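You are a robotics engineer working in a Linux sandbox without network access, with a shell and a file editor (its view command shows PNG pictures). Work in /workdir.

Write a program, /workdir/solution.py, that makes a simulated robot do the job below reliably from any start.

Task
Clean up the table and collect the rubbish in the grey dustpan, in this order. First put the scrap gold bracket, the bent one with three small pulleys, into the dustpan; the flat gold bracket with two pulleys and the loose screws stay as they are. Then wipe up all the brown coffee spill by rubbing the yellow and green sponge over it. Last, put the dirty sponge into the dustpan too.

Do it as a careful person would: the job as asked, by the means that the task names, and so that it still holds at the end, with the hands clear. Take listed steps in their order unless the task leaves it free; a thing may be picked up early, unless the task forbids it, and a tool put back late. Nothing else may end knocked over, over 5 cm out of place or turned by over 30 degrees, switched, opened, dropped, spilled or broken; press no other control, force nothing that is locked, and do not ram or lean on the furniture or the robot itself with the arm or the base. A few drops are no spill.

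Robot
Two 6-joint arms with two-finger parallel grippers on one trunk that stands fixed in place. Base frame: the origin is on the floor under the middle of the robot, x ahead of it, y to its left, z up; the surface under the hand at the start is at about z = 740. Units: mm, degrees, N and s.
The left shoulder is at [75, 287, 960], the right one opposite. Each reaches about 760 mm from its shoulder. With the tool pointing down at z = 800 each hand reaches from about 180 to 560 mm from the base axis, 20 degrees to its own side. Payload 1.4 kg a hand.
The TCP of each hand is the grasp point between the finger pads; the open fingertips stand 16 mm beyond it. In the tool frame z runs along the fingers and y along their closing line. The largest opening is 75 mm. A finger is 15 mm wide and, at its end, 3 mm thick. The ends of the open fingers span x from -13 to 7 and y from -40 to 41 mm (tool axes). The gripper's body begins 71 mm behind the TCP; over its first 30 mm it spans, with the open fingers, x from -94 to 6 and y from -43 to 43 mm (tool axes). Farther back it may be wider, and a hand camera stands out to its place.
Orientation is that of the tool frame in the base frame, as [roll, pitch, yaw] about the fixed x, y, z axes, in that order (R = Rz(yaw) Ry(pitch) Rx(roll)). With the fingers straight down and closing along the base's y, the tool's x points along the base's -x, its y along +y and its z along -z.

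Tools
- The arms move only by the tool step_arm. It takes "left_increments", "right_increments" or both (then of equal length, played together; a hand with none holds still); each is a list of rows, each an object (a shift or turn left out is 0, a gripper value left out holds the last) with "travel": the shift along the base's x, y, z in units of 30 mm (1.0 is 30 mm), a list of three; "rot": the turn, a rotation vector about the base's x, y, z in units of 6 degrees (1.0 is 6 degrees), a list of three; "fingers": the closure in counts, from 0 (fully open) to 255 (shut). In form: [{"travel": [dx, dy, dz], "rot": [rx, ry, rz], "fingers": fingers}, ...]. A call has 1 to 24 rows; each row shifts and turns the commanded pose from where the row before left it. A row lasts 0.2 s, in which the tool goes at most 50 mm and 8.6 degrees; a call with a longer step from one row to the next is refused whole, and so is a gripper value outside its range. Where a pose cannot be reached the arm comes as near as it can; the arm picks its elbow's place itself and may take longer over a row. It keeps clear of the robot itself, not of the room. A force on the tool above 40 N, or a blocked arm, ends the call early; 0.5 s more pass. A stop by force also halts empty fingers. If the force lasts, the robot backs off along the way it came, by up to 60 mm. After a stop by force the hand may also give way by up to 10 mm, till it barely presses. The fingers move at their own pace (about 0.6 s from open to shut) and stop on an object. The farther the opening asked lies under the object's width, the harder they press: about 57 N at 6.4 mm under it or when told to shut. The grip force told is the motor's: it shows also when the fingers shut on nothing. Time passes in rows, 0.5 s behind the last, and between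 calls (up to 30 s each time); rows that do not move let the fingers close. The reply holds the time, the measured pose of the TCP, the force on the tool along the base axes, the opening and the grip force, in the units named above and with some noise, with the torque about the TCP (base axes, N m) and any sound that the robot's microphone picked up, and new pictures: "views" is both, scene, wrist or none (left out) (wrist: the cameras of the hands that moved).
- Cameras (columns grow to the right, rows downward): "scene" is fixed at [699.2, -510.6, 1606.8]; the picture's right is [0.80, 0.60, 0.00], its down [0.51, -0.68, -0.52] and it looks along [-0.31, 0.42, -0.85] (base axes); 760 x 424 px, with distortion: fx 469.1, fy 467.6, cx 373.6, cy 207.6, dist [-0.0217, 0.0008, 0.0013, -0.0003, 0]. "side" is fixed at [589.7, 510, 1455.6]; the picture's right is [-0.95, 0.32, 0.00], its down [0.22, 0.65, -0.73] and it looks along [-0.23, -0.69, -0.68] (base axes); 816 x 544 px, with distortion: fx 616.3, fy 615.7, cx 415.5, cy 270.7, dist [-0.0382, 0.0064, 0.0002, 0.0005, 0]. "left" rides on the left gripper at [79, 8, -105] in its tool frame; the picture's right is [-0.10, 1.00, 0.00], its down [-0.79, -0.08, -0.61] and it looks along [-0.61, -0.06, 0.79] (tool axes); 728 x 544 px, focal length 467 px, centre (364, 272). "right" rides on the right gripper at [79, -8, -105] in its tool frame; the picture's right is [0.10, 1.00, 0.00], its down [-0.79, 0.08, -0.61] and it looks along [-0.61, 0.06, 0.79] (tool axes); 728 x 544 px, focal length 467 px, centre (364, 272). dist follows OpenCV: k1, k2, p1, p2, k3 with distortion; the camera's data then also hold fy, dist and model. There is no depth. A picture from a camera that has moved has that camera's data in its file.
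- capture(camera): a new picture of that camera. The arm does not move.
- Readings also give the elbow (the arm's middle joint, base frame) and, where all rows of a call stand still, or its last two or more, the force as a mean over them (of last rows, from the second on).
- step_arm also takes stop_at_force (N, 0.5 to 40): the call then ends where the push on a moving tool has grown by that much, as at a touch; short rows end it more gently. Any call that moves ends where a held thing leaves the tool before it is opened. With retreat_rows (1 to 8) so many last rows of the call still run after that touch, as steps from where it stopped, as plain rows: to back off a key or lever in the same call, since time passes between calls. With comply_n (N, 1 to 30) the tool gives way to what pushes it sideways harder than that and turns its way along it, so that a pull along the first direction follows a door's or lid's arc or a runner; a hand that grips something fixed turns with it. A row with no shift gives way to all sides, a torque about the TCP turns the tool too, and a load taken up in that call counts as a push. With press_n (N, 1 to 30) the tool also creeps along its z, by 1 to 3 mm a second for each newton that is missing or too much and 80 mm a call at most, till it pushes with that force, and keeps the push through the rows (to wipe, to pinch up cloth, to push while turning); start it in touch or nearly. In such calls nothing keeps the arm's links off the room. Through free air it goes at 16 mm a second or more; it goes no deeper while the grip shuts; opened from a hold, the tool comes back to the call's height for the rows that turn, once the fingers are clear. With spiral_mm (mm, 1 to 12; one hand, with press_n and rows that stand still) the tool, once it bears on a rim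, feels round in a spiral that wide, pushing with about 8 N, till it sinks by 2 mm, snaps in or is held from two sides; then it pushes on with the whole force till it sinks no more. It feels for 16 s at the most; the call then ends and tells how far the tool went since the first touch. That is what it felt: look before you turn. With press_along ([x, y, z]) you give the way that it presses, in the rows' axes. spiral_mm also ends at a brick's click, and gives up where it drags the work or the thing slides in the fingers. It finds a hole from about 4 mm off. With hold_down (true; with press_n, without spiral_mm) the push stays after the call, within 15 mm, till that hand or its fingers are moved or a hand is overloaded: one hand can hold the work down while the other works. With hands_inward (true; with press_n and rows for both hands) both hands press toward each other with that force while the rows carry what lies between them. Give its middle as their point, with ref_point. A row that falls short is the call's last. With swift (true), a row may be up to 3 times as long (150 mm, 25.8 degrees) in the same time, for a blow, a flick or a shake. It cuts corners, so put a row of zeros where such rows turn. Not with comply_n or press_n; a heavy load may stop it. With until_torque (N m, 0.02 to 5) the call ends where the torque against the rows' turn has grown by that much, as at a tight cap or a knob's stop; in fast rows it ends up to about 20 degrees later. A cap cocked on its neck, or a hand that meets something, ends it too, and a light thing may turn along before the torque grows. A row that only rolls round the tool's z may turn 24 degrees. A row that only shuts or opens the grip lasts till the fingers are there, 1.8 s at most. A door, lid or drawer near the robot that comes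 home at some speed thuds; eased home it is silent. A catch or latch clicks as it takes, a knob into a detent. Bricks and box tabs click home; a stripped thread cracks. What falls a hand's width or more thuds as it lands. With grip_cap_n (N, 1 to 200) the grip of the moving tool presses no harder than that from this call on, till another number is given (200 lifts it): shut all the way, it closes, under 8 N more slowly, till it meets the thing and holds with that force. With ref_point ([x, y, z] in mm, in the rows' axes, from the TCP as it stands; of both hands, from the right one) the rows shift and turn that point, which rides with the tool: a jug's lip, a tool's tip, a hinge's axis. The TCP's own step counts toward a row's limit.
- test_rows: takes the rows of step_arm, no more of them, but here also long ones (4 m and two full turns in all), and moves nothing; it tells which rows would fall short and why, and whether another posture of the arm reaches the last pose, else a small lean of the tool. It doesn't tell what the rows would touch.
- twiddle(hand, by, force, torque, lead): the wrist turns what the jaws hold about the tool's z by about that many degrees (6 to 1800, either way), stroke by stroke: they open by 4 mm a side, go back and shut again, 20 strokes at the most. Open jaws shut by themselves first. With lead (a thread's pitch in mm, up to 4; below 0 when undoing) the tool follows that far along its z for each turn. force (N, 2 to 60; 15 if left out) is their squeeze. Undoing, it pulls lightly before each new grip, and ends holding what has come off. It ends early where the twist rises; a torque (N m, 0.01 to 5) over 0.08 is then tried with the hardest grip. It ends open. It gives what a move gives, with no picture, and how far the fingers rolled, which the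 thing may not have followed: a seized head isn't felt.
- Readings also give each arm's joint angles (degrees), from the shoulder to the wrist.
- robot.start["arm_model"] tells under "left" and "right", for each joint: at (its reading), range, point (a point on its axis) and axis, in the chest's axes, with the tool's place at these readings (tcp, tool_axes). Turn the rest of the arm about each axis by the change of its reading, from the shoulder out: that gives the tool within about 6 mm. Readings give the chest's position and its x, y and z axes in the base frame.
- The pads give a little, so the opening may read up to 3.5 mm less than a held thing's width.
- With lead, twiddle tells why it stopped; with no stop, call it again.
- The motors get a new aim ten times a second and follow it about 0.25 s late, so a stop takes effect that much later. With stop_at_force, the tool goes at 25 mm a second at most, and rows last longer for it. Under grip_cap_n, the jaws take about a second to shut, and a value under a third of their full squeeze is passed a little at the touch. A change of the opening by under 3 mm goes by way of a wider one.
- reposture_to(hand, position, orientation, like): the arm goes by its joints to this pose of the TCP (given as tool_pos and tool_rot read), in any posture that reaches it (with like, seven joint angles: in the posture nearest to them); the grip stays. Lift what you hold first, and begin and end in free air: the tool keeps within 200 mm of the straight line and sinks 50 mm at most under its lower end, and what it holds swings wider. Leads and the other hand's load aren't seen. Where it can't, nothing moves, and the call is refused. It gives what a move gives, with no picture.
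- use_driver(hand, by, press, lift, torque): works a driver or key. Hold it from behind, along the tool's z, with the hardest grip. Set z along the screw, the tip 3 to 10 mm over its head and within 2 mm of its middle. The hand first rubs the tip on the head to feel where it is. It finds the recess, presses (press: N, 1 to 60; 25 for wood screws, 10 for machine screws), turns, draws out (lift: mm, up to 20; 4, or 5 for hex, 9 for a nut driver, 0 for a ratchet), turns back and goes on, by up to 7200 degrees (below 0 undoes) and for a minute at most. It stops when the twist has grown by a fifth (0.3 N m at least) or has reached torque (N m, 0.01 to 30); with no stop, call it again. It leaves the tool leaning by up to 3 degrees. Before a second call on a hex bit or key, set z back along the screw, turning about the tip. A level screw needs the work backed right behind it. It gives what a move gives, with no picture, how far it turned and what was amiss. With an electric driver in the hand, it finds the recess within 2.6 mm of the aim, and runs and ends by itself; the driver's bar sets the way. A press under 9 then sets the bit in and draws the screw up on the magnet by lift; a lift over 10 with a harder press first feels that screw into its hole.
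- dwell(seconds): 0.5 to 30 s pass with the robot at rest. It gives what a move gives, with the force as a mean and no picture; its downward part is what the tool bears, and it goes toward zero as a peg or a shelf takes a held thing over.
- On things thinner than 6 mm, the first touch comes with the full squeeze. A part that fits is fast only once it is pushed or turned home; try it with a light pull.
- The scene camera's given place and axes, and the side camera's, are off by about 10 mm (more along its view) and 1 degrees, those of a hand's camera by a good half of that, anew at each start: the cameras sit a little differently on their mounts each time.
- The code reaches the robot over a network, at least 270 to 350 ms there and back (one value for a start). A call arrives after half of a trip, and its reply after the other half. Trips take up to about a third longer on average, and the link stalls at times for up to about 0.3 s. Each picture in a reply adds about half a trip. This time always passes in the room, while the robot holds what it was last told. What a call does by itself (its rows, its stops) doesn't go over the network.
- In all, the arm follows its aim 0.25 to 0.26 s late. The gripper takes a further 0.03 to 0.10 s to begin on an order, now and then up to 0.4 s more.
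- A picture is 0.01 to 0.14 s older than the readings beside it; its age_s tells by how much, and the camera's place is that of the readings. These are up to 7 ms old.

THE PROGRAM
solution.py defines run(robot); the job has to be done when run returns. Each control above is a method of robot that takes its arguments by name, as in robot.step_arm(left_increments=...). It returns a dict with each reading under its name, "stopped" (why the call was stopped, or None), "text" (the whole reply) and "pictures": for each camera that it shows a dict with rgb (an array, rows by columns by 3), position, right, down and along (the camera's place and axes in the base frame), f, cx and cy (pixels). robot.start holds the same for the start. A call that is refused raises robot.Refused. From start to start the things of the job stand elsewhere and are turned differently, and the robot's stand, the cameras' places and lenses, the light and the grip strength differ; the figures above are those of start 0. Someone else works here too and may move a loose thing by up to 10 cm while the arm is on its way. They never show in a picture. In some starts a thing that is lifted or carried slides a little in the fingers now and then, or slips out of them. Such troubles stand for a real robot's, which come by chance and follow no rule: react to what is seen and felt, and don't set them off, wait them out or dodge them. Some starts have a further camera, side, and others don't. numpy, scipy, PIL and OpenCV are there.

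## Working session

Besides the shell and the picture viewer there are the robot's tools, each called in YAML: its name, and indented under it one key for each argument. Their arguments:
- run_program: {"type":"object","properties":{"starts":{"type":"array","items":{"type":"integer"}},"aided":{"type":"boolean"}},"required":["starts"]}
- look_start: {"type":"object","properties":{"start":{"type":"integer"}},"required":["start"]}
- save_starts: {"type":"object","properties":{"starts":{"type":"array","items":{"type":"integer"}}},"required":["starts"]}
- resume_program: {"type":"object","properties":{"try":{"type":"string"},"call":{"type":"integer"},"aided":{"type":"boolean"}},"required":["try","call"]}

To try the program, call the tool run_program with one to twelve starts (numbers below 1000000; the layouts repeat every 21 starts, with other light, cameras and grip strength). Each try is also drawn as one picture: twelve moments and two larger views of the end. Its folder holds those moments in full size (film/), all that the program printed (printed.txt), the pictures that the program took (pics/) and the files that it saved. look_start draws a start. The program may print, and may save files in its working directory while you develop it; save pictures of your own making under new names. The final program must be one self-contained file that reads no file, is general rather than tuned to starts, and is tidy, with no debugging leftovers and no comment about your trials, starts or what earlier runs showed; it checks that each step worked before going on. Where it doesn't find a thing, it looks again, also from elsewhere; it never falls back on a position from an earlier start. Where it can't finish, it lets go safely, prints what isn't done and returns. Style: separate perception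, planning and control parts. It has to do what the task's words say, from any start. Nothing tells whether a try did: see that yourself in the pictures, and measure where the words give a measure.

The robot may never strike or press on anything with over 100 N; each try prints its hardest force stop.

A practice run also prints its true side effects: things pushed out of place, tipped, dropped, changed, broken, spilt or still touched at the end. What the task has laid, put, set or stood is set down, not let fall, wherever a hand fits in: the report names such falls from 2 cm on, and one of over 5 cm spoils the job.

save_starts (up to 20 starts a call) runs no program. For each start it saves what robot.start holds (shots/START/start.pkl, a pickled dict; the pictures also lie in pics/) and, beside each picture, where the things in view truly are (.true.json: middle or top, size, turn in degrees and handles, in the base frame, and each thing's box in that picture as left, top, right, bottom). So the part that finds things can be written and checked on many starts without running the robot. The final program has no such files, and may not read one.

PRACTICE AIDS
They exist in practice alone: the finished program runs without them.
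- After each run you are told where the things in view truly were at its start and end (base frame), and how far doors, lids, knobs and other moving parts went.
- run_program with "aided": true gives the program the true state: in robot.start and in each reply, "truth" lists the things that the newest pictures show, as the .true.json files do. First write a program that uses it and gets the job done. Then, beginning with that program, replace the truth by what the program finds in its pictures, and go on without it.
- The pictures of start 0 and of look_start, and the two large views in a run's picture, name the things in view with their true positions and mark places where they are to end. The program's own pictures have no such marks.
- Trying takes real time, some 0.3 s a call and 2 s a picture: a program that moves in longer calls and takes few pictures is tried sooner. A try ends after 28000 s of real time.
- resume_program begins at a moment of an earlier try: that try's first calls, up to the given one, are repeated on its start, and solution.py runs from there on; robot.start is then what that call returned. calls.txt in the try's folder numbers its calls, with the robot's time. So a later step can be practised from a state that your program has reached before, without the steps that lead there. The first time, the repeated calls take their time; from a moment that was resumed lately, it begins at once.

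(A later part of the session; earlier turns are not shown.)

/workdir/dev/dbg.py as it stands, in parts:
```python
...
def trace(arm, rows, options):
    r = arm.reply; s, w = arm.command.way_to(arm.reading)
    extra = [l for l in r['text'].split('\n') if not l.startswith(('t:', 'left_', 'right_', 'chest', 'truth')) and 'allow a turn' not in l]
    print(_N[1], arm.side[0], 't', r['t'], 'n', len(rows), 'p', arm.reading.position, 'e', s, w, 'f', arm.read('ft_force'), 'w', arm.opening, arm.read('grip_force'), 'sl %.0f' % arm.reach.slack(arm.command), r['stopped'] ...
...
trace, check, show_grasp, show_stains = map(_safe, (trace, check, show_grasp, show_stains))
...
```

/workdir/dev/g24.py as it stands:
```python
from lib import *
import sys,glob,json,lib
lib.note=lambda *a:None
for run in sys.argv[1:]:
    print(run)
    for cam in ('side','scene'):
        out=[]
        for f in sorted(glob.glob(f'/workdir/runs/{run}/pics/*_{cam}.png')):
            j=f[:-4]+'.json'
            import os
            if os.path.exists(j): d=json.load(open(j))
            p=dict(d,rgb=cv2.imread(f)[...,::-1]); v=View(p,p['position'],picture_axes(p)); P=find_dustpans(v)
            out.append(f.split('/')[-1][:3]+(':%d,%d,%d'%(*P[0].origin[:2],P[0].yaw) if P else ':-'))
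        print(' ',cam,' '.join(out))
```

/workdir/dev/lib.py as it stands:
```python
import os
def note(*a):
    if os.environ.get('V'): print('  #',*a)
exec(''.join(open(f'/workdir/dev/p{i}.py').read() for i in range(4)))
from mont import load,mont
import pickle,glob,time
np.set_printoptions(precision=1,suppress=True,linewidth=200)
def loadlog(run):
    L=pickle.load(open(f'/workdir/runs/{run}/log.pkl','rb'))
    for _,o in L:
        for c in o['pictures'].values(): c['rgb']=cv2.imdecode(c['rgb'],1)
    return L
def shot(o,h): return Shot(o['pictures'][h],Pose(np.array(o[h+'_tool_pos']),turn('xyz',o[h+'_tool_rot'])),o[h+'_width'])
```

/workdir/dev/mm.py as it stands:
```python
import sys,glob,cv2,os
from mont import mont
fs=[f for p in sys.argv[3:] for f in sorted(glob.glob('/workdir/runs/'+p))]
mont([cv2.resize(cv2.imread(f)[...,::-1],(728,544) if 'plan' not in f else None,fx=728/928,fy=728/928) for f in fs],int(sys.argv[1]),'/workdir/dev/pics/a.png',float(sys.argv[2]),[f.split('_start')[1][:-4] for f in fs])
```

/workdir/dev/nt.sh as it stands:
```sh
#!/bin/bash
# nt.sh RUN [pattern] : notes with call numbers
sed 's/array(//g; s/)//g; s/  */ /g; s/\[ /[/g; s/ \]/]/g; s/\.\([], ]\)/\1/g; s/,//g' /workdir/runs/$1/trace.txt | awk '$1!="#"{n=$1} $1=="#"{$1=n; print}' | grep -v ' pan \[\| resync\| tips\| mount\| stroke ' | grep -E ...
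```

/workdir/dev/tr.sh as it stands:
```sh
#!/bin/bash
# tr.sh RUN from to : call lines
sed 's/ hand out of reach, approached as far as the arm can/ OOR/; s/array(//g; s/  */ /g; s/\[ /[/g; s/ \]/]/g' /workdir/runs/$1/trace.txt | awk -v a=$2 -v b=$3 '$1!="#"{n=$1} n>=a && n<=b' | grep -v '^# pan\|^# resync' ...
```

resume_program:
  try: "045_start77"
  call: 26
  aided: true

```text
start 77: the program ran to its end; ended at 629 s after 344 calls; force stops 0; side effects: none; picture: runs/067_start77/film.png
truly, at the start (base frame, mm): three pulley bracket middle [614.0, -187.0, 753.0], turned -80.0 degrees; dustpan middle [445.0, -282.0, 772.0], turned -90.0 degrees; sponge middle [467.0, 212.0, 756.0]; dial cord pulley middle [605.0, -186.0, 756.0], turned to -0.0 degrees (shut 0.0, open 360.0); dial cord pulley middle [612.0, -166.0, 744.0], turned to 0.0 degrees (shut 0.0, open 360.0); 12.2 mm crowned washer middle [607.0, 2.0, 743.0], turned -19.0 degrees; dial cord pulley middle [620.0, 72.0, 749.0], turned to -0.0 degrees (shut 0.0, open 360.0); two pulley bracket middle [630.0, 60.0, 746.0], turned -90.0 degrees; 13 mm flat washer middle [623.0, -21.0, 740.0], turned -39.0 degrees; sorting tray middle [628.0, -385.0, 750.0], turned -90.0 degrees; dial pointer carriage middle [638.0, 29.0, 747.0], turned -86.0 degrees; dial cord pulley middle [649.0, 51.0, 749.0], turned to -0.0 degrees (shut 0.0, open 360.0)
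truly, at the end (base frame, mm): three pulley bracket middle [352.0, -272.0, 757.0], turned -57.0 degrees; dustpan middle [431.0, -225.0, 772.0], turned -85.0 degrees; sponge middle [454.0, -265.0, 760.0]; dial cord pulley middle [344.0, -274.0, 760.0], turned to 0.0 degrees (shut 0.0, open 360.0); dial cord pulley middle [350.0, -266.0, 751.0], turned to 0.3 degrees (shut 0.0, open 360.0); dial cord pulley middle [342.0, -253.0, 748.0], turned to -3.2 degrees (shut 0.0, open 360.0); parts scale tare button middle [414.0, 595.0, 759.0], slid to -0.0 (shut 0.0, open 2.0); cross screwdriver middle [605.0, 310.0, 755.0], turned -82.0 degrees; sorting tray middle [628.0, -385.0, 750.0], turned -90.0 degrees; parts scale middle [500.0, 650.0, 749.0], turned -90.0 degrees
truly, parts that move: dial cord pulley turns from 0 (shut) to 360 (open) degrees: -0 at the start, -0 to -0 on the way, -0 at the end; dial cord pulley turns from 0 (shut) to 360 (open) degrees: 0 at the start, 0 to 0 on the way, 0 at the end; dial cord pulley turns from 0 (shut) to 360 (open) degrees: -0 at the start, -0 to -0 on the way, -0 at the end; dial cord pulley turns from 0 (shut) to 360 (open) degrees: -0 at the start, -0 to -0 on the way, -0 at the end; parts scale tare button slides from 0 (shut) to 2 (open) mm: -0 at the start, -0 to -0 on the way, -0 at the end; dial cord pulley turns from 0 (shut) to 360 (open) degrees: -0 at the start, -0 to -0 on the way, 0 at the end; dial cord pulley turns from 0 (shut) to 360 (open) degrees: -0 at the start, -0 to -0 on the way, -0 at the end; dial cord pulley turns from 0 (shut) to 360 (open) degrees: -0.2 at the start, -0.2 to -0.2 on the way, -0.2 at the end
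TROUBLE some coffee is left on the table
Done: the bracket and the sponge lie in the dustpan and the coffee is wiped up.
```

```bash
cd /workdir/dev; for r in 066_start98 067_start77; do ./nt.sh $r 'wipe|stain|TROUBLE|plan' 150 | tail -32; done
```

```text
28 plan right bracket open 40.0 cost 10.49 at [605.5 -208.3 761.1] posture [6.7 13.6 -3.5 -104.2] zxy [-97.9 14 0] thing yaw -97.92 slack 35.42
48 plan right bracket open 40.0 cost 6.26 at [477.7 -256.3 759] posture [-0.1 15.2 1.9 -83.1] zxy [-82.9 15.3 0] thing yaw -82.35 slack 98.83
76 plan left sponge open 75.0 cost 121.96 at [451.4 215 764.4] posture [-20.2 5.7 29.5 78.6] zxy [59.9 0 -30] thing yaw 59.86 slack 112.21
93 TROUBLE the sponge is no longer where it was seen
97 plan left sponge open 75.0 cost 168.66 at [438.8 214 767.1] posture [-21.3 5.8 29.7 70.5] zxy [51.8 4 -30] thing yaw 51.79 slack 135.8
116 TROUBLE the sponge is no longer where it was seen
120 plan left sponge open 75.0 cost 173.18 at [444.8 220.4 769.6] posture [-22.8 -6.2 7.9 -105.1] zxy [-127.9 -8 6] thing yaw 232.09 slack 32.8
144 wipe 157.53 entry [455.9 61.5 773.8] [489.3 11.6 405.2 17.6 494.1 11.3 410 17.2 498.9 10.9 414.8 16.9] [-25 8.5 -5.3 92]
178 plan left sponge open 75.0 cost 9.45 at [451.4 213.4 773.8] posture [-23.2 -6.7 7.5 -104.7] zxy [-128 -8.3 5.6] thing yaw 231.62 slack 33.81
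189 stains 1792 0.93
191 stains 1755 1.0
192 plan left sponge open 75.0 cost 0.04 at [359.2 73.5 773.8] posture [-35.1 -6 -8 -3.7] zxy [-38 -8.3 5.6] thing yaw 321.62 slack 65.32
210 TROUBLE some coffee is left on the table
221 plan right sponge open 75.0 cost 31.09 at [362 72.8 764.4] posture [52.5 0.5 -18 -88.4] zxy [-36 0 -18] thing yaw -35.98 slack 44.79
244 wipe 26.21 entry [448.7 63.7 771.1] [465.3 -51.2 460.6 -44.4 465.3 -51.2 473 -52.4 447.4 -46.7 473 -52.4 468 -52.6 467.1 -52.7 468 -52.6 477.7 -48
307 plan right sponge open 75.0 cost 49.99 at [447 -269.1 771.1] posture [5 17.4 5.6 18.6] zxy [24.4 -0.4 -18.2] thing yaw 24.5 slack 169.31
312 stains 0 1.0
312 plan right sponge open 75.0 cost 10.66 at [360.3 -240.9 771.1] posture [10.4 5.5 17.4 73.2] zxy [84.4 -0.4 -18.2] thing yaw 84.5 slack 128.27
336 final stains 0 0.94
28 plan right bracket open 40.0 cost 10.23 at [627 -213.9 761.1] posture [6.4 13.6 -3.4 -103.8] zxy [-97.8 14 0] thing yaw -97.8 slack 36.74
48 plan right bracket open 40.0 cost 7.75 at [378.9 -299.9 758.3] posture [-9 14.3 4.6 -74.3] zxy [-82.8 14.9 0.4] thing yaw -82.48 slack 109.76
76 plan left sponge open 75.0 cost 58.16 at [470.4 207.4 767.2] posture [-18.7 8.8 22.8 78] zxy [60.3 -4 -24] thing yaw 60.3 slack 113.87
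97 wipe 53.46 entry [477.4 12.1 772.8] [481.8 -69.3 478 1.2 481.8 -69.8 478 0.8 481.9 -70.2 478 0.3] [-38.3 21.5 12.4 36.8]
129 plan left sponge open 75.0 cost 0.01 at [466.5 207.4 772.8] posture [-13.8 24.5 -3.5 0.5] zxy [-14.8 -3.4 -24.5] thing yaw -14.07 slack 165.45
134 stains 317 0.87
136 stains 11 0.88
138 stains 374 0.9
140 stains 454 1.0
140 plan left sponge open 75.0 cost 0.03 at [378 43.9 772.8] posture [-40.3 24.2 -5 -2.7] zxy [-44.8 -3.4 -24.5] thing yaw -44.07 slack 86.01
161 TROUBLE some coffee is left on the table
164 plan left sponge open 75.0 cost 2.77 at [374.8 36.9 764.5] posture [-42.8 23.9 -1.7 -3.9] zxy [-47.1 0 -24] thing yaw 132.92 slack 78.49
186 wipe 3.95 entry [466.8 30.2 770.3] [458 23.6 459.9 -8.4 458 23.6 420 21.3 421.9 -10.7 420 21.3 450.2 23.1 452.1 -7.8 450.2 23.1 412.2 20.8 414.2 -
256 plan left sponge open 75.0 cost 0.02 at [471.2 205.1 770.3] posture [-15.4 23.7 -0.7 -1.6] zxy [-17.1 -0 -23.7] thing yaw 163.93 slack 160.9
261 stains 0 0.74
263 stains 0 0.73
265 stains 0 0.82
267 stains 0 1.0
267 plan left sponge open 75.0 cost 0.07 at [411 39.9 770.3] posture [-40 23.5 3.1 7.2] zxy [-32.1 -0 -23.7] thing yaw 148.93 slack 87.03
290 plan right sponge open 75.0 cost 1.56 at [419.4 27.2 763.6] posture [47.6 -1.2 5.9 101.5] zxy [149 0 -6] thing yaw -31.0 slack 43.65
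315 plan right sponge open 75.0 cost 0.06 at [458.4 -273.4 773.8] posture [4.4 5.8 0.5 -6] zxy [-1.6 1.1 -5.7] thing yaw -180.87 slack 123.7
340 final stains 0 0.78
```

```bash
cd /workdir/dev; ./tr.sh 066_start98 76 94 210; echo; ./tr.sh 066_start98 312 336 210; python g24.py 066_start98; ls ../runs/066_start98 | grep ^d0 | tr '\n' ' '
```

```text
76 l t 179.0 n 1 p [476. 197.8 889.1] e [2.6 1.7 7.7] [-0.2 -0.9 0.5] f [-1.2 1.1 0.9] w 74.7 0.0 sl 9 
# check sponge examine ([454.2, 219.8, 756.]), 60, [94., 64., 32.]), True) err [-12.8 7.8 0.] yaw -2
# plan left sponge open 75.0 cost 121.96 at [451.4 215. 764.4] posture [-20.2 5.7 29.5 78.6] zxy [59.9 0. -30.] thing yaw 59.86 slack 112.21
78 l t 190.3 n 14 p [450.9 166.1 840.1] e [-0.5 2.8 -0.4] [0.3 1.1 -0.1] f [6.2 -2.6 -0.4] w 74.7 0.1 sl 95 
79 l t 191.8 n 3 p [461.1 173.6 829.] e [3.4 -1. 10.4] [-0.4 -0.7 0.1] f [-0.8 0.2 1.] w 74.7 0.0 sl 101 
80 l t 192.8 n 1 p [461. 173.7 828.9] e [3.3 -0.9 10.3] [-0.4 -0.7 0.1] f [0. -0.9 0.9] w 74.7 0.1 sl 101 
# check sponge servo ([443.1, 234.5, 756.]), 60, [94., 64., 32.]), True) err [-23.9 22.5 0.] yaw -2
# offset [-11. 14.7 0.] 0.47
81 l t 194.5 n 3 p [448.9 189.6 806.4] e [-0.8 0.7 1.6] [0.2 0.5 0.] f [3.1 -2.9 -0.9] w 74.7 0.1 sl 106 
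82 l t 195.8 n 2 p [455.7 197.4 803.4] e [2.4 -0.6 7.9] [-0. -0.6 0.1] f [1.5 -0.9 2.] w 74.7 0.1 sl 111 
83 l t 197.0 n 2 p [456.2 202.4 796.2] e [3.6 0.1 9.4] [-0. -0.8 0.1] f [0. -1.4 2.2] w 74.7 0.1 sl 113 
84 l t 198.0 n 1 p [457.3 204.8 789.6] e [4.7 -0.2 10.1] [-0.1 -1.1 0.1] f [-1. -1.2 0.9] w 74.7 0.1 sl 114 
85 l t 199.0 n 1 p [459.2 205.4 784.9] e [6.5 -2.3 11.4] [-0.3 -1.6 0.1] f [0.3 -1.7 2.8] w 74.7 0.0 sl 115 
86 l t 200.0 n 1 p [462.1 207.6 781.] e [9.7 -4.1 13.5] [-0.8 -2.3 -0.1] f [-0.8 -1.9 3.2] w 74.7 0.0 sl 117 
87 l t 201.0 n 1 p [463.8 209.8 776.9] e [12.9 -5.7 15.4] [-1.3 -3. -0.1] f [0.2 -2.4 3.3] w 74.7 0.0 sl 118 
88 l t 202.1 n 1 p [458.9 216.8 767.2] e [10. -2.5 11.7] [-0.9 -2.4 0.3] f [-2.5 0.1 1.5] w 74.7 0.1 sl 120 
89 l t 203.2 n 1 p [455.5 217.8 763.8] e [6.6 -1.5 14.3] [-0.6 -1.5 0.3] f [0.7 -1.4 4.4] w 74.7 0.1 sl 120 
90 l t 204.2 n 1 p [455.4 217.8 763.2] e [6.5 -1.5 19.7] [-0.6 -1.4 0.2] f [-2.7 -0.2 8.2] w 74.7 0.0 sl 120 
91 l t 205.2 n 1 p [455.5 217.4 762.5] e [6.6 -1.9 25.] [-0.3 -1.4 -0.1] f [-4.3 0.3 13.7] w 74.7 0.1 sl 120 
92 l t 206.2 n 1 p [455.4 217.6 763.2] e [6.5 -1.7 18.] [-0.3 -1.4 -0.2] f [-2.3 -0.2 7.1] w 74.7 0.1 sl 120 
# touch 2.55 0.0
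93 l t 207.3 n 1 p [455.4 217.5 763.1] e [6.5 -1.8 17.9] [-0.3 -1.4 -0.2] f [-2.2 -1.6 8.3] w 74.7 0.1 sl 120 
# check sponge servo None
# TROUBLE the sponge is no longer where it was seen
94 l t 209.9 n 8 p [430.4 194.7 821.3] e [-3.1 3.2 -3.5] [0.3 1.2 0.] f [-2.7 2. -2.] w 74.7 0.0 sl 104 
# check sponge rough ([449.7, 232.7, 756.]), 55, [94., 64., 32.]), True) err [-19.3 11.7 -17.] yaw -3

312 l t 589.0 n 1 p [435.8 -18.5 877.] e [1.6 4.2 6.5] [-0.2 -0.9 0.8] f [-5.9 4.9 -1.4] w 75.1 0.1 sl 2 
# stains 0 1.0
# plan right sponge open 75.0 cost 10.66 at [360.3 -240.9 771.1] posture [10.4 5.5 17.4 73.2] zxy [84.4 -0.4 -18.2] thing yaw 84.5 slack 128.27
313 l t 594.2 n 20 p [296.1 342.5 978.] e [-0.1 1.6 -0.5] [0.3 0.5 0.] f [0.7 -0.9 -1.7] w 75.1 0.0 sl 42 
314 r t 596.9 n 9 p [367.8 -237.6 821.] e [-1.8 -1.9 -0.9] [-0.1 0.8 -0.2] f [3.5 0.4 -0.9] w 20.1 14.8 sl 130 
315 r t 597.9 n 1 p [367.7 -237.4 821.] e [-1.9 -1.7 -0.9] [-0.1 0.8 -0.2] f [2.8 0.9 -0.7] w 20.1 14.7 sl 130 
# check sponge held 1.00 w 20.1 None in hand [-8.3 -8.9 -1.2] thought [-3.7 -0. 0.3]
317 r t 599.9 n 2 p [372.4 -235.9 817.5] e [1.4 -1.4 4.8] [0.1 -0.4 0.] f [-0.1 -0.7 2.3] w 20.1 14.8 sl 130 
318 r t 601.2 n 2 p [369.2 -236. 809.2] e [0.1 -1.7 5.] [0.1 -0.4 0.1] f [0.6 -0.2 2.2] w 20.1 14.7 sl 131 
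319 r t 602.3 n 1 p [369.3 -235.7 802.2] e [-0.1 -1.6 4.9] [0.1 -0.4 0.2] f [0.5 -0.1 1.1] w 20.1 14.9 sl 131 
320 r t 603.3 n 1 p [370.1 -235.3 795.8] e [0.5 -1.3 4.5] [0.1 -0.4 0.2] f [-0.5 0.2 1.3] w 20.1 14.9 sl 131 
321 r t 604.4 n 1 p [369.4 -235.6 789.7] e [0.1 -1.3 4.4] [0.1 -0.4 0.2] f [-1.9 -0.4 2.8] w 20.1 14.7 sl 131 
322 r t 605.3 n 1 p [370. -235.8 783.8] e [0.5 -1.5 4.5] [0.1 -0.4 0.2] f [0.3 0.4 2.4] w 20.1 15.0 sl 130 
323 r t 606.4 n 1 p [369.6 -235.6 777.5] e [0.1 -1.3 4.2] [0.1 -0.3 0.2] f [-2. -0.1 2.7] w 20.1 14.7 sl 130 
324 r t 607.5 n 1 p [370.9 -235.1 774.5] e [1.4 -0.8 7.2] [0.1 -0.4 0.1] f [0.7 -0.6 5.1] w 20.1 15.3 sl 130 
325 r t 608.5 n 1 p [371.9 -234.9 772.] e [2.4 -0.6 10.7] [0.2 -0.7 0.] f [-0.7 -0.5 7.6] w 20.1 14.8 sl 130 
326 r t 609.5 n 1 p [372.9 -235. 769.3] e [3.4 -0.7 14.] [0.3 -0.8 -0.] f [-2.2 -0.5 12.5] w 20.2 15.5 sl 130 
327 r t 610.5 n 1 p [373.7 -234.3 767.1] e [4.2 0. 17.8] [0.4 -0.9 -0.] f [-3.3 -0.9 14.2] w 20.2 16.1 sl 130 
328 r t 611.5 n 1 p [373.3 -234.4 768.5] e [3.8 -0.1 11.6] [0.4 -0.8 -0.1] f [0.3 -0.9 10.1] w 20.2 15.9 sl 130 
# set down -8.0
329 r t 612.7 n 2 p [370.8 -234.4 773.7] e [1.3 -0.1 2.3] [0.3 -0.5 -0.1] f [-0.3 -1.1 0.6] w 20.1 15.2 sl 130 
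330 r t 614.7 n 4 p [370.8 -234.8 773.7] e [1.3 -0.5 2.3] [0.3 -0.5 0.] f [0.4 -0.1 0.1] w 74.9 0.0 sl 130 
331 r t 617.0 n 7 p [362.7 -249.9 820.1] e [-5.1 -1.3 -3.7] [-0. 0.9 0.2] f [-0.8 0.3 -1.8] w 74.9 0.0 sl 123 
333 r t 620.9 n 12 p [385.9 -222.5 902.5] e [-2. 0.4 2.7] [0.8 -0.9 0.1] f [-6.3 -1.9 -0.8] w 74.9 0.0 sl 27 
334 r t 621.9 n 1 p [386. -222.4 902.5] e [-1.9 0.5 2.7] [0.8 -0.9 0.1] f [-4.8 -0.5 -1.] w 74.9 0.2 sl 27 
# check sponge examine ([356.6, -235.7, 772.]), 87, [94., 32., 64.]), True) err [-14.4 -1.7 -4.] yaw 0
335 r t 625.4 n 11 p [428.5 -33.5 884.] e [-3.4 -2.3 4.8] [0.6 -0. -0.3] f [-2.7 -1.7 -0.4] w 74.9 0.0 sl 31 
336 r t 626.4 n 1 p [427.9 -32.8 883.9] e [-4. -1.6 4.7] [0.6 -0.1 -0.2] f [-4.7 -3.3 -0.2] w 74.9 0.1 sl 31 
# final stains 0 0.94
066_start98
  side 035:425,-183,266 036:425,-183,265 040:425,-183,266 041:425,-183,266 067:425,-184,266 069:425,-183,265 071:425,-183,266 075:424,-183,266 102:425,-183,265 123:422,-183,265 127:422,-183,265 132:422,-184,265 152:422,-183,265 156:422,-183,265 178:422,-184,265 182:422,-184,265 249:398,-185,274 253:398,-185,274 260:398,-185,274 279:398,-185,274 282:398,-185,274 286:398,-184,274 384:397,-184,274 390:398,-185,274 407:398,-184,274
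  scene 037:413,-192,266 068:414,-192,266 070:413,-192,266 250:283,-130,366 254:387,-194,274 261:387,-194,274 280:380,-191,276 283:388,-194,275
d001_bracket_examine.jpg d002_plan.jpg d003_bracket_servo.jpg d004_bracket_servo.jpg d005_bracket_held.jpg d006_plan.jpg d007_bracket_held.jpg d008_bracket_examine.jpg d009_sponge_examine.jpg d010_plan.jpg d011_sponge_servo.jpg d012_sponge_servo.jpg d013_sponge_examine.jpg d014_plan.jpg d015_sponge_servo.jpg d016_sponge_servo.jpg d017_sponge_examine.jpg d018_plan.jpg d019_sponge_servo.jpg d020_sponge_servo.jpg d021_sponge_held.jpg d022_sponge_held.jpg d023_plan.jpg d024_sponge_held.jpg d025_stains.jpg d026_stains.jpg d027_plan.jpg d028_sponge_held.jpg d029_sponge_examine.jpg d030_sponge_examine.jpg d031_plan.jpg d032_sponge_servo.jpg d033_sponge_servo.jpg d034_sponge_held.jpg d035_sponge_held.jpg d036_plan.jpg d037_sponge_held.jpg d038_stains.jpg d039_plan.jpg d040_sponge_held.jpg d041_sponge_examine.jpg d042_final.jpg 
```

```bash
cd /workdir/dev; python mm.py 4 0.5 '066_start98/d009*' '066_start98/d01[1235]*' '066_start98/d01[679]*' '066_start98/d02[019]*' '066_start98/d041*'; ./tr.sh 066_start98 144 166 160 | grep -v stroke
```

```text
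144 l t 293.3 n 1 p [455.8 196.6 818.1] e [-2.8 2.9 -4.3] [0.1 0.8 0.] f [-0.6 -0.2 -2.5] w 20.0 15.2 sl 37 
# check sponge held 1.00 w 20.0 None in hand [11.4 19.2 -1.3] thought [-1.7 0. 1.6]
# wipe 157.53 entry [455.9 61.5 773.8] [489.3 11.6 405.2 17.6 494.1 11.3 410. 17.2 498.9 10.9 414.8 16.9] [-25. 8.5 -5.3 92.]
145 l t 299.4 n 24 p [469.2 78.4 821.9] e [-1.6 3. -2.9] [1.1 0.8 -0.3] f [7.6 -4. -1.] w 20.0 15.0 sl 43 
146 l t 301.2 n 5 p [472.6 54.9 815.4] e [-0.3 6.9 -3.6] [1.1 0.9 -0.1] f [7.4 -1.8 -1.2] w 20.0 15.3 sl 67 
147 l t 302.2 n 1 p [472.4 54.8 815.3] e [-0.5 6.8 -3.7] [1.2 1. -0.3] f [4.2 -1.6 -0.9] w 20.0 15.1 sl 67 
# check sponge held 1.00 w 20.0 None in hand [-2.7 -20. 5.5] thought [-1.7 0. 1.6]
148 l t 303.6 n 2 p [475.3 47.4 816.1] e [2. 4.2 5.7] [0.5 -0.1 0.2] f [1.5 -1.3 0.7] w 20.0 15.4 sl 67 
149 l t 304.8 n 2 p [475.2 47.3 810.2] e [3.5 3.7 8.6] [0.3 -0.4 0.1] f [-2.8 2.2 1.8] w 20.0 15.0 sl 70 
150 l t 305.8 n 1 p [473.7 47.7 803.4] e [3.6 3.7 9.5] [0.3 -0.4 0.1] f [1. 0.2 2.6] w 20.0 14.7 sl 73 
151 l t 306.9 n 1 p [473.7 47.7 797.5] e [4.2 3.6 9.8] [0.3 -0.4 0.1] f [0.2 1. 1.7] w 20.0 15.1 sl 74 
152 l t 307.9 n 1 p [472.9 48. 791.1] e [3.9 3.8 9.4] [0.3 -0.5 0.1] f [-0.2 0.8 1.8] w 20.0 15.1 sl 75 
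153 l t 308.9 n 1 p [472.9 47.7 785.4] e [3.9 3.6 9.7] [0.3 -0.4 0.1] f [-0.1 0.8 1.9] w 20.0 15.3 sl 75 
154 l t 309.9 n 1 p [473.3 47.5 779.3] e [4.3 3.2 9.6] [0.3 -0.5 0.1] f [-1.7 1.5 3.] w 20.0 15.1 sl 75 
155 l t 310.9 n 1 p [473. 47.6 773.7] e [4. 3.3 10.] [0.3 -0.5 0.1] f [3.4 -0.8 0.8] w 20.0 15.3 sl 75 
156 l t 312.0 n 1 p [473.8 47.1 772.3] e [4.8 2.8 14.6] [0.2 -0.7 0.2] f [-1.1 1.5 3.6] w 20.0 16.0 sl 75 
157 l t 313.0 n 1 p [474.4 46.4 770.6] e [5.4 2.1 18.9] [0. -0.9 0.2] f [-4.2 2.6 7.] w 20.1 15.6 sl 75 
158 l t 314.1 n 1 p [474.2 46.6 770.8] e [5.2 2.3 13.2] [0.1 -0.8 0.2] f [-0.6 1.7 4.6] w 20.1 15.6 sl 75 
# rub touch -1.58
159 l t 315.5 n 3 p [506.6 3.4 773.] e [0.2 6. 14.3] [0. -0.1 -0.2] f [-10.4 7.2 3.3] w 20.1 14.8 sl 23 
160 l t 317.3 n 5 p [444.3 -2.1 773.9] e [21.9 -4.8 14.9] [-2. -3.6 0.9] f [7.4 -3.3 0.1] w 20.0 14.6 sl 53 
161 l t 319.1 n 5 p [508. -5.6 772.9] e [-3.2 -2.7 14.3] [-1.1 0.3 -0.5] f [-10.5 4.6 2.9] w 20.1 15.2 sl 19 
162 l t 320.9 n 5 p [447. -3.2 774.1] e [19.8 -5.6 15.2] [-2.2 -3.2 0.6] f [7.5 -3.2 0.4] w 20.0 15.4 sl 54 
163 l t 322.7 n 5 p [512.9 -6.9 773.] e [-3.1 -3.7 14.4] [-1.1 0.2 -0.5] f [-9.2 3.8 3.1] w 20.1 14.7 sl 15 
164 l t 324.7 n 5 p [450.9 -2.9 773.9] e [18.9 -5. 15.] [-2.3 -3.2 0.5] f [7.8 -3.7 -0.1] w 20.0 15.3 sl 55 
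165 l t 326.3 n 4 p [501.2 -11. 773.] e [-4.9 -3.1 14.3] [-0.9 0.3 -0.6] f [-8.7 4.6 3.5] w 20.1 15.2 sl 21 
166 l t 328.3 n 6 p [423.5 -0.8 774.1] e [21.1 -7.3 15.1] [-2.3 -3.4 0.7] f [6.6 -2.3 0.8] w 20.0 14.8 sl 50 
```

View /workdir/dev/pics/a.png

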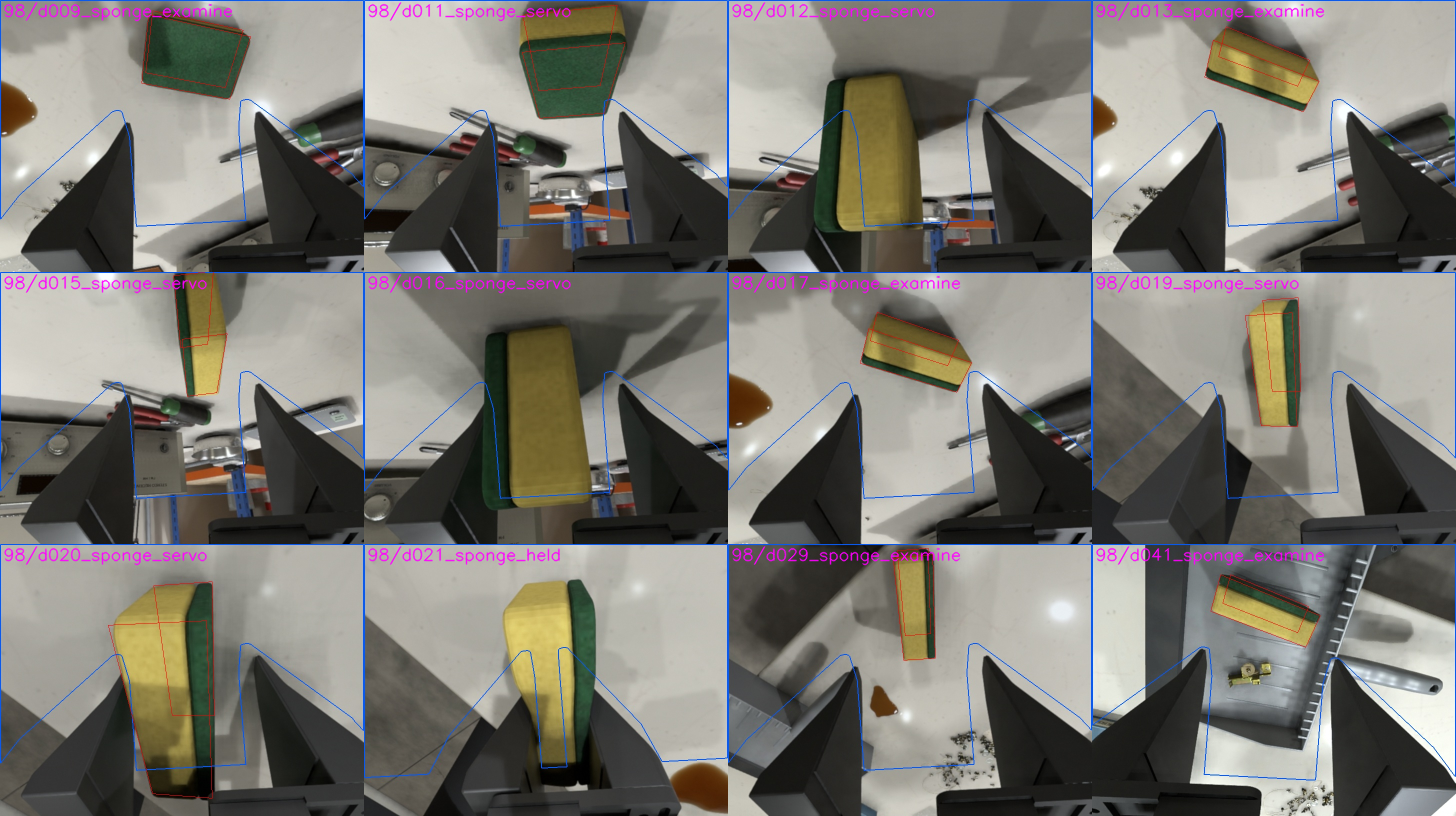

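```bash
cd /workdir/dev; for r in 055_start98 061_start98 066_start98 061_start119 065_start119; do echo $r; ./nt.sh $r 'level|seat|match|tilt' 170 | head -14; done; ./tr.sh 066_start98 97 116 150; grep -n "^class Shot" -B2 -A125 p1.py
```

```text
055_start98
[517 match 0.98 0.01
[517 match 0.92 0.02
[517 match 0.92 0.01
[517 match 0.94 0.01
[517 tilt [-2.9 2.7 2] shift [2.5 21.8 0] [0.9 0.4 -0.1 -0.6 -0.4 -0.8 -0.4 1.1]
[491.3 match 0.81 0.07
[491.3 match 0.87 0.05
[491.3 match 0.84 0.05
[491.3 match 0.85 0.05
[491.3 tilt [0.4 3.1 -0.5] shift [0.1 -2 0] [0.1 0.8 0.7 0 -0.2 -0.7 -0.6 -0.1]
22 match 0.84 0.07
22 match 0.83 0.06
061_start98
[517 match 0.98 0.01
[517 match 0.92 0.02
[517 match 0.93 0.01
[517 match 0.94 0.01
[517 tilt [-2.8 2.6 2] shift [2.3 21.9 0] [0.9 0.4 -0.1 -0.6 -0.4 -0.9 -0.4 1.1]
[491.3 match 0.81 0.06
[491.3 match 0.87 0.05
[491.3 match 0.84 0.05
[491.3 match 0.84 0.06
[491.3 tilt [0.3 3 -0.3] shift [-0.7 -2.2 0] [0 0.4 0.3 0 0.1 -0.4 -0.5 -0]
22 match 0.81 0.1
22 match 0.8 0.09
066_start98
[517 match 0.75 0.1
[517 match 0.88 0.02
[517 match 0.8 0.01
[517 match 0.81 0.02
[517 tilt [-2.2 2.5 2.3] shift [-10.5 16.1 0] [0.3 0.1 0 -0.1 -0.4 -0.7 0 0.7]
[491.3 match 0.44 0.04
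[491.3 match 0.55 0.1
[491.3 match 0.42 0.06
[491.3 match 0.4 0.05
[491.3 tilt [0.7 3.3 -0.5] shift [0.7 -5.4 0] [-0.1 -1.9 -1.9 0.7 0.9 0.4 1 0.9]
21 match 0.84 0.08
21 match 0.82 0.07
061_start119
[508.6 match 0.98 0.01
[508.6 match 0.93 0.02
[508.6 match 0.95 0.01
[508.6 match 0.96 0.01
[508.6 tilt [-2.7 2.4 2.8] shift [-2.7 -4.5 0] [0.8 0.2 0.1 -0.2 -1.8 -1.7 0.9 1.7]
[504.2 match 0.83 0.05
[504.2 match 0.88 0.05
[504.2 match 0.84 0.06
[504.2 match 0.83 0.06
[504.2 tilt [0.5 3.3 0.5] shift [0.7 -22.4 0] [0.3 0.5 0.6 0.1 -1.1 -0.9 0.2 0.3]
22 match 0.84 0.08
22 match 0.8 0.11
065_start119
[508.6 match 0.72 0.09
[508.6 match 0.92 0.01
[508.6 match 0.81 0.02
[508.6 match 0.85 0.01
[508.6 tilt [-1.8 1.4 2.5] shift [-13 -6.8 0] [1.7 0.8 -0.5 -1.5 -0.4 -2.1 -0.8 2.8]
[504.2 match 0.45 0.03
[504.2 match 0.54 0.14
[504.2 match 0.46 0.08
[504.2 match 0.42 0.09
[504.2 tilt [0.1 3.5 0.2] shift [-0.5 -23.6 0] [0.5 0.8 0.5 0.6 -1.1 -3 0.1 1.7]
21 match 0.82 0.08
21 match 0.78 0.1
97 l t 215.2 n 1 p [464.8 217.6 887.8] e [0.7 1.7 6.4] [0.3 -1.2 0.2] f [-6.5 1.8 -0.2] w 74.7 0.0 sl 22 
# check sponge examine ([442.4, 218.1, 772.]), 52, [94., 32., 64.]), True) err [-13.6 10.1 -1.] yaw -1
# plan left sponge open 75.0 cost 168.66 at [438.8 214. 767.1] posture [-21.3 5.8 29.7 70.5] zxy [51.8 4. -30.] thing yaw 51.79 slack 135.8
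99 l t 225.3 n 13 p [428.7 148.9 875.1] e [0.3 3. 0.1] [0.1 1. 0.] f [4.9 -2.8 0.1] w 74.7 0.0 sl 92 
100 l t 226.7 n 3 p [436.1 156.6 861.4] e [1.1 -0.6 8.3] [-0.7 -0.5 0.2] f [0.7 -0.2 2.8] w 74.7 0.1 sl 105 
101 l t 227.7 n 1 p [436. 156.9 861.3] e [1. -0.3 8.2] [-0.7 -0.5 0.2] f [-0.4 -0.9 1.5] w 74.7 0.1 sl 105 
# check sponge servo ([435.7, 231.5, 772.]), 50, [94., 32., 64.]), True) err [-20.3 23.5 -1.] yaw -3
# offset [-6.8 13.4 0.] -1.43
102 l t 229.4 n 3 p [432.3 171.9 842.6] e [0.7 -0.3 4.5] [-0.2 0.1 0.2] f [1.1 -2. 0.6] w 74.7 0.1 sl 121 
103 l t 230.9 n 3 p [437. 182.3 832.2] e [2.1 -1. 9.] [-0.4 -0.7 0.2] f [1. -1.9 2.5] w 74.7 0.1 sl 128 
104 l t 232.2 n 2 p [439.2 189.6 817.5] e [2.3 -0.6 8.2] [-0.2 -0.7 0.2] f [-1.1 0.4 2.] w 74.7 0.1 sl 129 
105 l t 233.4 n 2 p [442.6 196.5 807.6] e [3. 0.7 9.3] [-0.2 -0.8 0.2] f [-2.1 -0.3 2.4] w 74.7 0.1 sl 129 
106 l t 234.7 n 2 p [444.7 200.1 798.1] e [3.2 1.1 8.9] [-0.1 -0.8 0.3] f [-2.3 0.5 1.8] w 74.7 0.0 sl 129 
107 l t 235.9 n 2 p [446.1 203. 791.2] e [2.7 0.9 9.1] [-0. -0.8 0.3] f [0.9 -1.3 1.5] w 74.7 0.0 sl 129 
108 l t 237.0 n 1 p [448.4 206.7 785.2] e [2.9 1.6 9.1] [0.1 -0.9 0.3] f [-0.4 -1.2 1.3] w 74.7 0.1 sl 129 
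109 l t 238.0 n 1 p [450.2 209.1 779.3] e [2.8 1.5 9.2] [0.1 -0.9 0.3] f [-3.2 1.2 1.8] w 74.7 0.1 sl 129 
110 l t 239.1 n 1 p [452.2 211.9 773.3] e [3. 1.5 9.1] [0.2 -0.9 0.4] f [1.9 -2.2 1.6] w 74.7 0.1 sl 130 
111 l t 240.1 n 1 p [452.9 212.4 767.6] e [3.6 1.6 9.4] [0.1 -0.9 0.3] f [-1.1 -0.4 1.5] w 74.7 0.1 sl 130 
112 l t 241.1 n 1 p [452.5 212.7 763.4] e [3.2 1.9 11.2] [0.1 -0.9 0.3] f [-1.6 -1.4 3.9] w 74.6 0.1 sl 130 
113 l t 242.1 n 1 p [452.5 212.8 762.9] e [3.2 2. 16.7] [0.2 -0.9 0.2] f [-2.7 -0.1 6.4] w 74.7 0.1 sl 130 
114 l t 243.2 n 1 p [452.5 212.4 762.4] e [3.2 1.6 22.2] [0.2 -0.9 0.1] f [-6.8 1.1 10.9] w 74.6 0.0 sl 130 
115 l t 244.2 n 1 p [452.7 212.6 763.1] e [3.4 1.8 14.9] [0.2 -0.9 0.1] f [-2.6 0.5 4.9] w 74.7 0.1 sl 130 
# touch -0.11 0.0
116 l t 245.2 n 1 p [452.7 212.9 763.] e [3.4 2.1 14.8] [0.2 -0.9 0.1] f [-3.6 0.4 6.6] w 74.7 0.0 sl 130 
# check sponge servo None
# TROUBLE the sponge is no longer where it was seen
404-
405-@dataclass
406:class Shot:
407-    """A hand camera's picture with the tool's pose and opening as they were read."""
408-
409-    picture: dict
410-    pose: Pose
411-    opening: float
412-
413-
414-class HandEye:
415-    """Corrects an arm's readings for its hand's tilt, shift and sag and its camera's seat."""
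416-
417-    def __init__(self, shot, shoulder):
418-        self.mount = shot.pose.to_tool(np.asarray(shot.picture["position"], float))
419-        self.axes = shot.pose.rotation.T @ picture_axes(shot.picture)
420-        self.shoulder, self.white = shoulder, None
421-        self.tilt, self.shift, self.sag = np.zeros(3), np.zeros(3), 0.0
422-
423-    def _tilted(self, pose, tilt):
424-        """The pose turned about the wrist, by a rotation vector that swings round with the arm."""
425-        wrist = pose.position + pose.rotation @ WRIST
426-        return pose.turned(turn_by(turn("Z", bearing(wrist - self.shoulder)) @ tilt), wrist)
427-
428-    def corrected(self, pose):
429-        return self._tilted(pose, self.tilt).shifted(self.shift - self.sag * UP)
430-
431-    def as_read(self, pose):
432-        return self._tilted(pose.shifted(self.sag * UP - self.shift), -self.tilt)
433-
434-    def _camera(self, shot):
435-        pose = self.corrected(shot.pose)
436-        return pose.position + pose.rotation @ self.mount, pose.rotation @ self.axes
437-
438-    def view(self, shot):
439-        view = View(shot.picture, *self._camera(shot), self.white)
440-        view.hide(map(self.corrected(shot.pose).to_base, hand_parts(shot.opening)[:3]), 5)
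441-        return view
442-
443-    def seat_camera(self, shots):
444-        """Places the camera on the hand so that the open fingertips appear where they are seen."""
445-        views = [self.view(shot) for shot in shots]
446-        self.white = np.median([view.white for view in views], axis=0)
447-        pose = self.corrected(shots[0].pose)
448-        tips = find_fingertips(views, views[0].project(pose.to_base(OPEN_FINGERTIPS)))
449-        note("tips", tips)  #D
450-        if tips is not None:
451-            rays = views[0].rays(tips) @ pose.rotation
452-            rays /= rays[:, 2:]
453-            depth = np.ptp(OPEN_FINGERTIPS[:, 1]) / np.linalg.norm(rays[1] - rays[0])
454-            mount = OPEN_FINGERTIPS.mean(axis=0) - depth * rays.mean(axis=0)
455-            note("mount", mount - self.mount)  #D
456-            if np.linalg.norm(mount - self.mount) < 25:
457-                self.mount = mount
458-
459-    def level(self, shots, spill):
460-        """Finds the tilt and shift that put the spill at its place in all the shots, if it can."""
461-        views = [(shot, self.view(shot)) for shot in shots]
462-        sightings = [(shot, view, view.project(centre)) for shot, view in views
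463-                     if (centre := follow_spill(view, spill)) is not None]
464-        if len(sightings) < 3:
465-            return False
466-
467-        def places(tilt):
468-            self.tilt = tilt
469-            for shot, view, _ in sightings:
470-                view.origin, view.axes = self._camera(shot)
471-            return np.array([view.to_plane(pixel) for _, view, pixel in sightings])
472-
473-        def scatter(tilt):
474-            return np.append((places(tilt) - places(tilt).mean(axis=0)) / 1.5, tilt / 4.0)
475-
476-        fit = least_squares(scatter, np.full(3, 0.1))
477-        self.shift = self.shift + spill.centre - places(fit.x)[-1]
478-        note("tilt", fit.x, "shift", self.shift, fit.fun[:-3].reshape(-1, 3)[:, :2].ravel() * 2)  #D
479-        return True
480-
481-
```

```bash
cd /workdir/dev; cat > g29.py <<'E'
import re,glob,sys,numpy as np
F=lambda s:[float(x) for x in re.findall(r'-?\d+\.?\d*',s)]
rows=[]
for f in sorted(glob.glob('../runs/0[4-9]*/trace.txt')):
    if f[8:11]<sys.argv[1]: continue
    plan=None
    for l in open(f):
        if l.startswith('# plan'): plan=l if 'sponge' in l else None; off=None
        if not plan: continue
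        if l.startswith('# offset') and off is None: off=F(l)
        if l.startswith(('# miss','# TROUBLE')) and off:
            p=F(plan.split('posture')[1]); y=np.radians(p[4])
            rows.append((f.split('/')[2],plan.split()[2][0],p[1],p[2],p[3],p[5],p[6],round(-off[0]*np.sin(y)+off[1]*np.cos(y),1),F(l)[1]*np.sign(np.cos(np.radians(p[4]-p[7]))) if 'miss' in l else 99)); plan=None
print(len(rows))
for s in 'lr':
    m=np.array([r[-1] for r in rows if r[1]==s and r[-1]!=99]); print(s,len(m),m.mean().round(1),m.std().round(1),m.min(),m.max(), 'swing',np.percentile([r[3] for r in rows if r[1]==s],[0,10,50,90,100]))
for r in rows:
    if abs(r[-1])>4 or abs(r[3])>12: print(*r)
E
python g29.py 040
```

```text
127
l 62 -0.6 1.2 -3.5 3.9 swing [-19.4  -13.7    0.65  23.15  29.7 ]
r 61 -0.1 1.2 -2.5 2.6 swing [-18.  -12.   -5.7   6.   19.3]
045_start75 r 10.3 -14.8 -54.7 0.0 -18.0 -7.7 2.6
045_start77 l 8.6 22.8 78.3 -4.0 -24.0 1.9 -1.6
045_start83 l 8.8 15.8 60.2 0.0 -18.0 -1.8 -2.5
049_start82 l -2.2 -18.3 -84.1 -4.0 -18.0 10.1 -2.0
049_start85 l 3.3 -19.4 -55.7 -8.0 -18.0 7.3 -0.5
051_start86 l 12.4 13.2 46.1 0.0 -18.0 -0.6 -1.7
051_start89 r 15.0 19.3 41.2 4.0 -24.0 -0.1 -0.8
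051_start93 l 20.4 -13.0 -31.1 0.0 -24.0 -7.1 0.0
051_start94 l 11.8 -13.7 -48.7 0.0 -18.0 2.8 -0.3
052_start1001 l 4.9 23.5 77.9 0.0 -24.0 1.0 0.5
052_start1007 l 9.1 15.6 59.2 -0.0 -18.0 -3.7 99
052_start1008 l 9.9 -1.5 44.8 -8.0 -6.0 -2.7 99
052_start1009 l 3.0 -19.4 -56.6 -8.0 -18.0 6.9 -1.2
053_start20001 l 20.5 -12.8 -30.8 0.0 -24.0 -7.5 0.7
053_start20002 l 11.8 -13.7 -48.6 0.0 -18.0 3.6 -3.5
053_start20002 l 18.0 -16.1 -40.5 0.0 -24.0 4.3 -2.6
054_start20002 l 11.8 -13.7 -48.5 0.0 -18.0 3.5 -3.0
054_start20002 l 12.9 -12.7 -43.8 -0.0 -18.0 4.1 -1.4
055_start101 r 3.4 -17.7 -78.8 0.0 -18.0 -1.1 -2.0
055_start103 l -1.9 -18.3 -83.1 -4.0 -18.0 10.1 -0.7
055_start104 l 2.7 12.4 59.1 4.0 -12.0 -1.4 -0.3
055_start106 l 3.3 -19.4 -55.7 -8.0 -18.0 6.2 -0.7
055_start96 r 10.2 -14.9 -55.0 0.0 -18.0 -2.0 -2.3
061_start119 l 4.6 23.6 78.7 0.0 -24.0 3.3 -0.9
061_start20006 l 5.1 23.5 77.4 0.0 -24.0 0.7 0.2
061_start77 l 4.6 23.6 78.5 0.0 -24.0 1.6 -1.1
061_start98 l 5.0 23.5 77.7 0.0 -24.0 2.4 1.1
065_start119 r 10.6 -16.6 -81.2 8.0 -18.0 0.9 0.5
066_start98 l 5.7 29.5 78.6 0.0 -30.0 16.9 99
066_start98 l 5.8 29.7 70.5 4.0 -30.0 13.6 99
066_start98 r 0.5 -18.0 -88.4 0.0 -18.0 2.7 0.2
067_start77 l 8.8 22.8 78.0 -4.0 -24.0 1.3 -1.0
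```

```bash
cd /workdir/dev; for r in 055_start98 061_start98 066_start98 061_start119 065_start119 067_start77; do echo $r $(grep -A1 -E '^# (tips|mount)' ../runs/$r/trace.txt | grep -v -E 'match|--'| tr '\n' ' '); done; grep -l "tips None" ../runs/0[4-6]*/trace.txt; grep -n "def find_fingertips" -A32 p1.py; for r in 052_start1007 052_start1008; do grep -B7 TROUBLE ../runs/$r/trace.txt | cut -c1-170; done
```

```text
055_start98 # tips [[254.2 244.5] [517. 222.5]] # mount [ 7. -6.8 1.6] # tips [[219.8 209.5] [491.3 229.5]] # mount [-0. 1.9 2.6]
061_start98 # tips [[254.2 244.5] [517. 222.5]] # mount [ 7. -6.8 1.6] # tips [[219.8 209.5] [491.3 229.5]] # mount [-0. 1.9 2.6]
066_start98 # tips [[161.3 225.5] [517. 222.5]] # mount [-15.9 2.9 31.3] # tips [[219.8 209.5] [491.3 229.5]] # mount [-0.2 1.8 2.9]
061_start119 # tips [[232.9 236.5] [508.6 213.5]] # mount [ 1.2 -1.7 5.9] # tips [[210.2 194.5] [504.2 218.5]] # mount [-6.9 2.8 10. ]
065_start119 # tips [[174.5 208.5] [508.6 213.5]] # mount [-14.7 3.3 23.5] # tips [[210.2 194.5] [504.2 218.5]] # mount [-7. 2.7 10.1]
067_start77 # tips [[242.4 230.5] [518.7 206.5]] # mount [-0.1 -5.2 4.8] # tips [[238.5 192.5] [497.7 214.5]] # mount [ 0. -2.3 -5.5]
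388:def find_fingertips(views, expected):
389-    """The pixels of both open fingertips: the tops of what stays dark in all the views."""
390-    light = np.max([view.light for view in views], axis=0)
391-    tips = []
392-    for column, row in np.int32(expected):
393-        left, top = column - 70, row - 50
394-        dark = np.uint8(light[top:top + 150, left:left + 140] < 0.62)
395-        _, labels, stats, _ = cv2.connectedComponentsWithStats(dark)
396-        if len(stats) < 2:
397-            return None
398-        rows, columns = np.nonzero(labels == 1 + np.argmax(stats[1:, cv2.CC_STAT_AREA]))
399-        if rows.min() == 0 or np.sum(rows == rows.min() + 12) > 30:
400-            return None
401-        tips.append((left + columns[rows < rows.min() + 4].mean(), top + rows.min() - 0.5))
402-    return np.array(tips)
403-
404-
405-@dataclass
406-class Shot:
407-    """A hand camera's picture with the tool's pose and opening as they were read."""
408-
409-    picture: dict
410-    pose: Pose
411-    opening: float
412-
413-
414-class HandEye:
415-    """Corrects an arm's readings for its hand's tilt, shift and sag and its camera's seat."""
416-
417-    def __init__(self, shot, shoulder):
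418-        self.mount = shot.pose.to_tool(np.asarray(shot.picture["position"], float))
419-        self.axes = shot.pose.rotation.T @ picture_axes(shot.picture)
420-        self.shoulder, self.white = shoulder, None
85 l t 148.5 n 1 p [473.6 264.1 758.2] e [-1.2 -0.8  2.4] [ 0.  -0.  -0.2] f [-2.3 -0.3  1.4] w 75.0 0.0 sl 119  
86 l t 149.5 n 1 p [474.2 264.  755.8] e [-0.7 -1.1  6. ] [-0.  -0.2 -0.1] f [-3.9 -0.1  3.9] w 74.9 0.1 sl 119  
87 l t 150.6 n 1 p [474.2 264.1 755.6] e [-0.7 -1.  11.8] [-0.  -0.1 -0.3] f [-6.6  0.6  5.4] w 74.9 0.0 sl 120  
88 l t 151.8 n 1 p [474.3 264.3 756.1] e [-0.6 -0.8  5.9] [-0.  -0.1 -0.2] f [-5.  -0.2  1.4] w 75.0 0.1 sl 119  
# touch -2.1 0.0
89 l t 152.8 n 1 p [474.3 264.3 756. ] e [-0.6 -0.8  5.8] [-0.  -0.1 -0.2] f [-3.9 -0.1  2.4] w 74.9 0.0 sl 119  
# check sponge servo None
# TROUBLE the sponge is no longer where it was seen
88 l t 162.3 n 1 p [444.4 134.3 762.2] e [ 1.3 -4.   6.3] [-0.5 -0.4 -0.3] f [-2.   0.6  3.9] w 75.1 0.1 sl 125  
89 l t 163.3 n 1 p [444.3 134.1 761.9] e [ 1.1 -4.2 12. ] [-0.5 -0.4 -0.4] f [-1.  -0.5  6.3] w 75.1 0.1 sl 126  
90 l t 164.4 n 1 p [444.3 134.3 761.3] e [ 1.1 -4.  17.4] [-0.6 -0.3 -0.4] f [-3.6  1.1  8.4] w 75.1 0.2 sl 126  
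91 l t 165.5 n 1 p [444.3 134.3 761.8] e [ 1.1 -4.   9.8] [-0.6 -0.3 -0.4] f [-5.   1.   5.8] w 75.0 0.0 sl 126  
# touch -0.7 0.0
92 l t 166.6 n 1 p [444.2 134.  762. ] e [ 1.  -4.3 10. ] [-0.6 -0.3 -0.4] f [-2.3 -0.4  4.9] w 75.1 0.2 sl 126  
# check sponge servo None
# TROUBLE the sponge is no longer where it was seen
```

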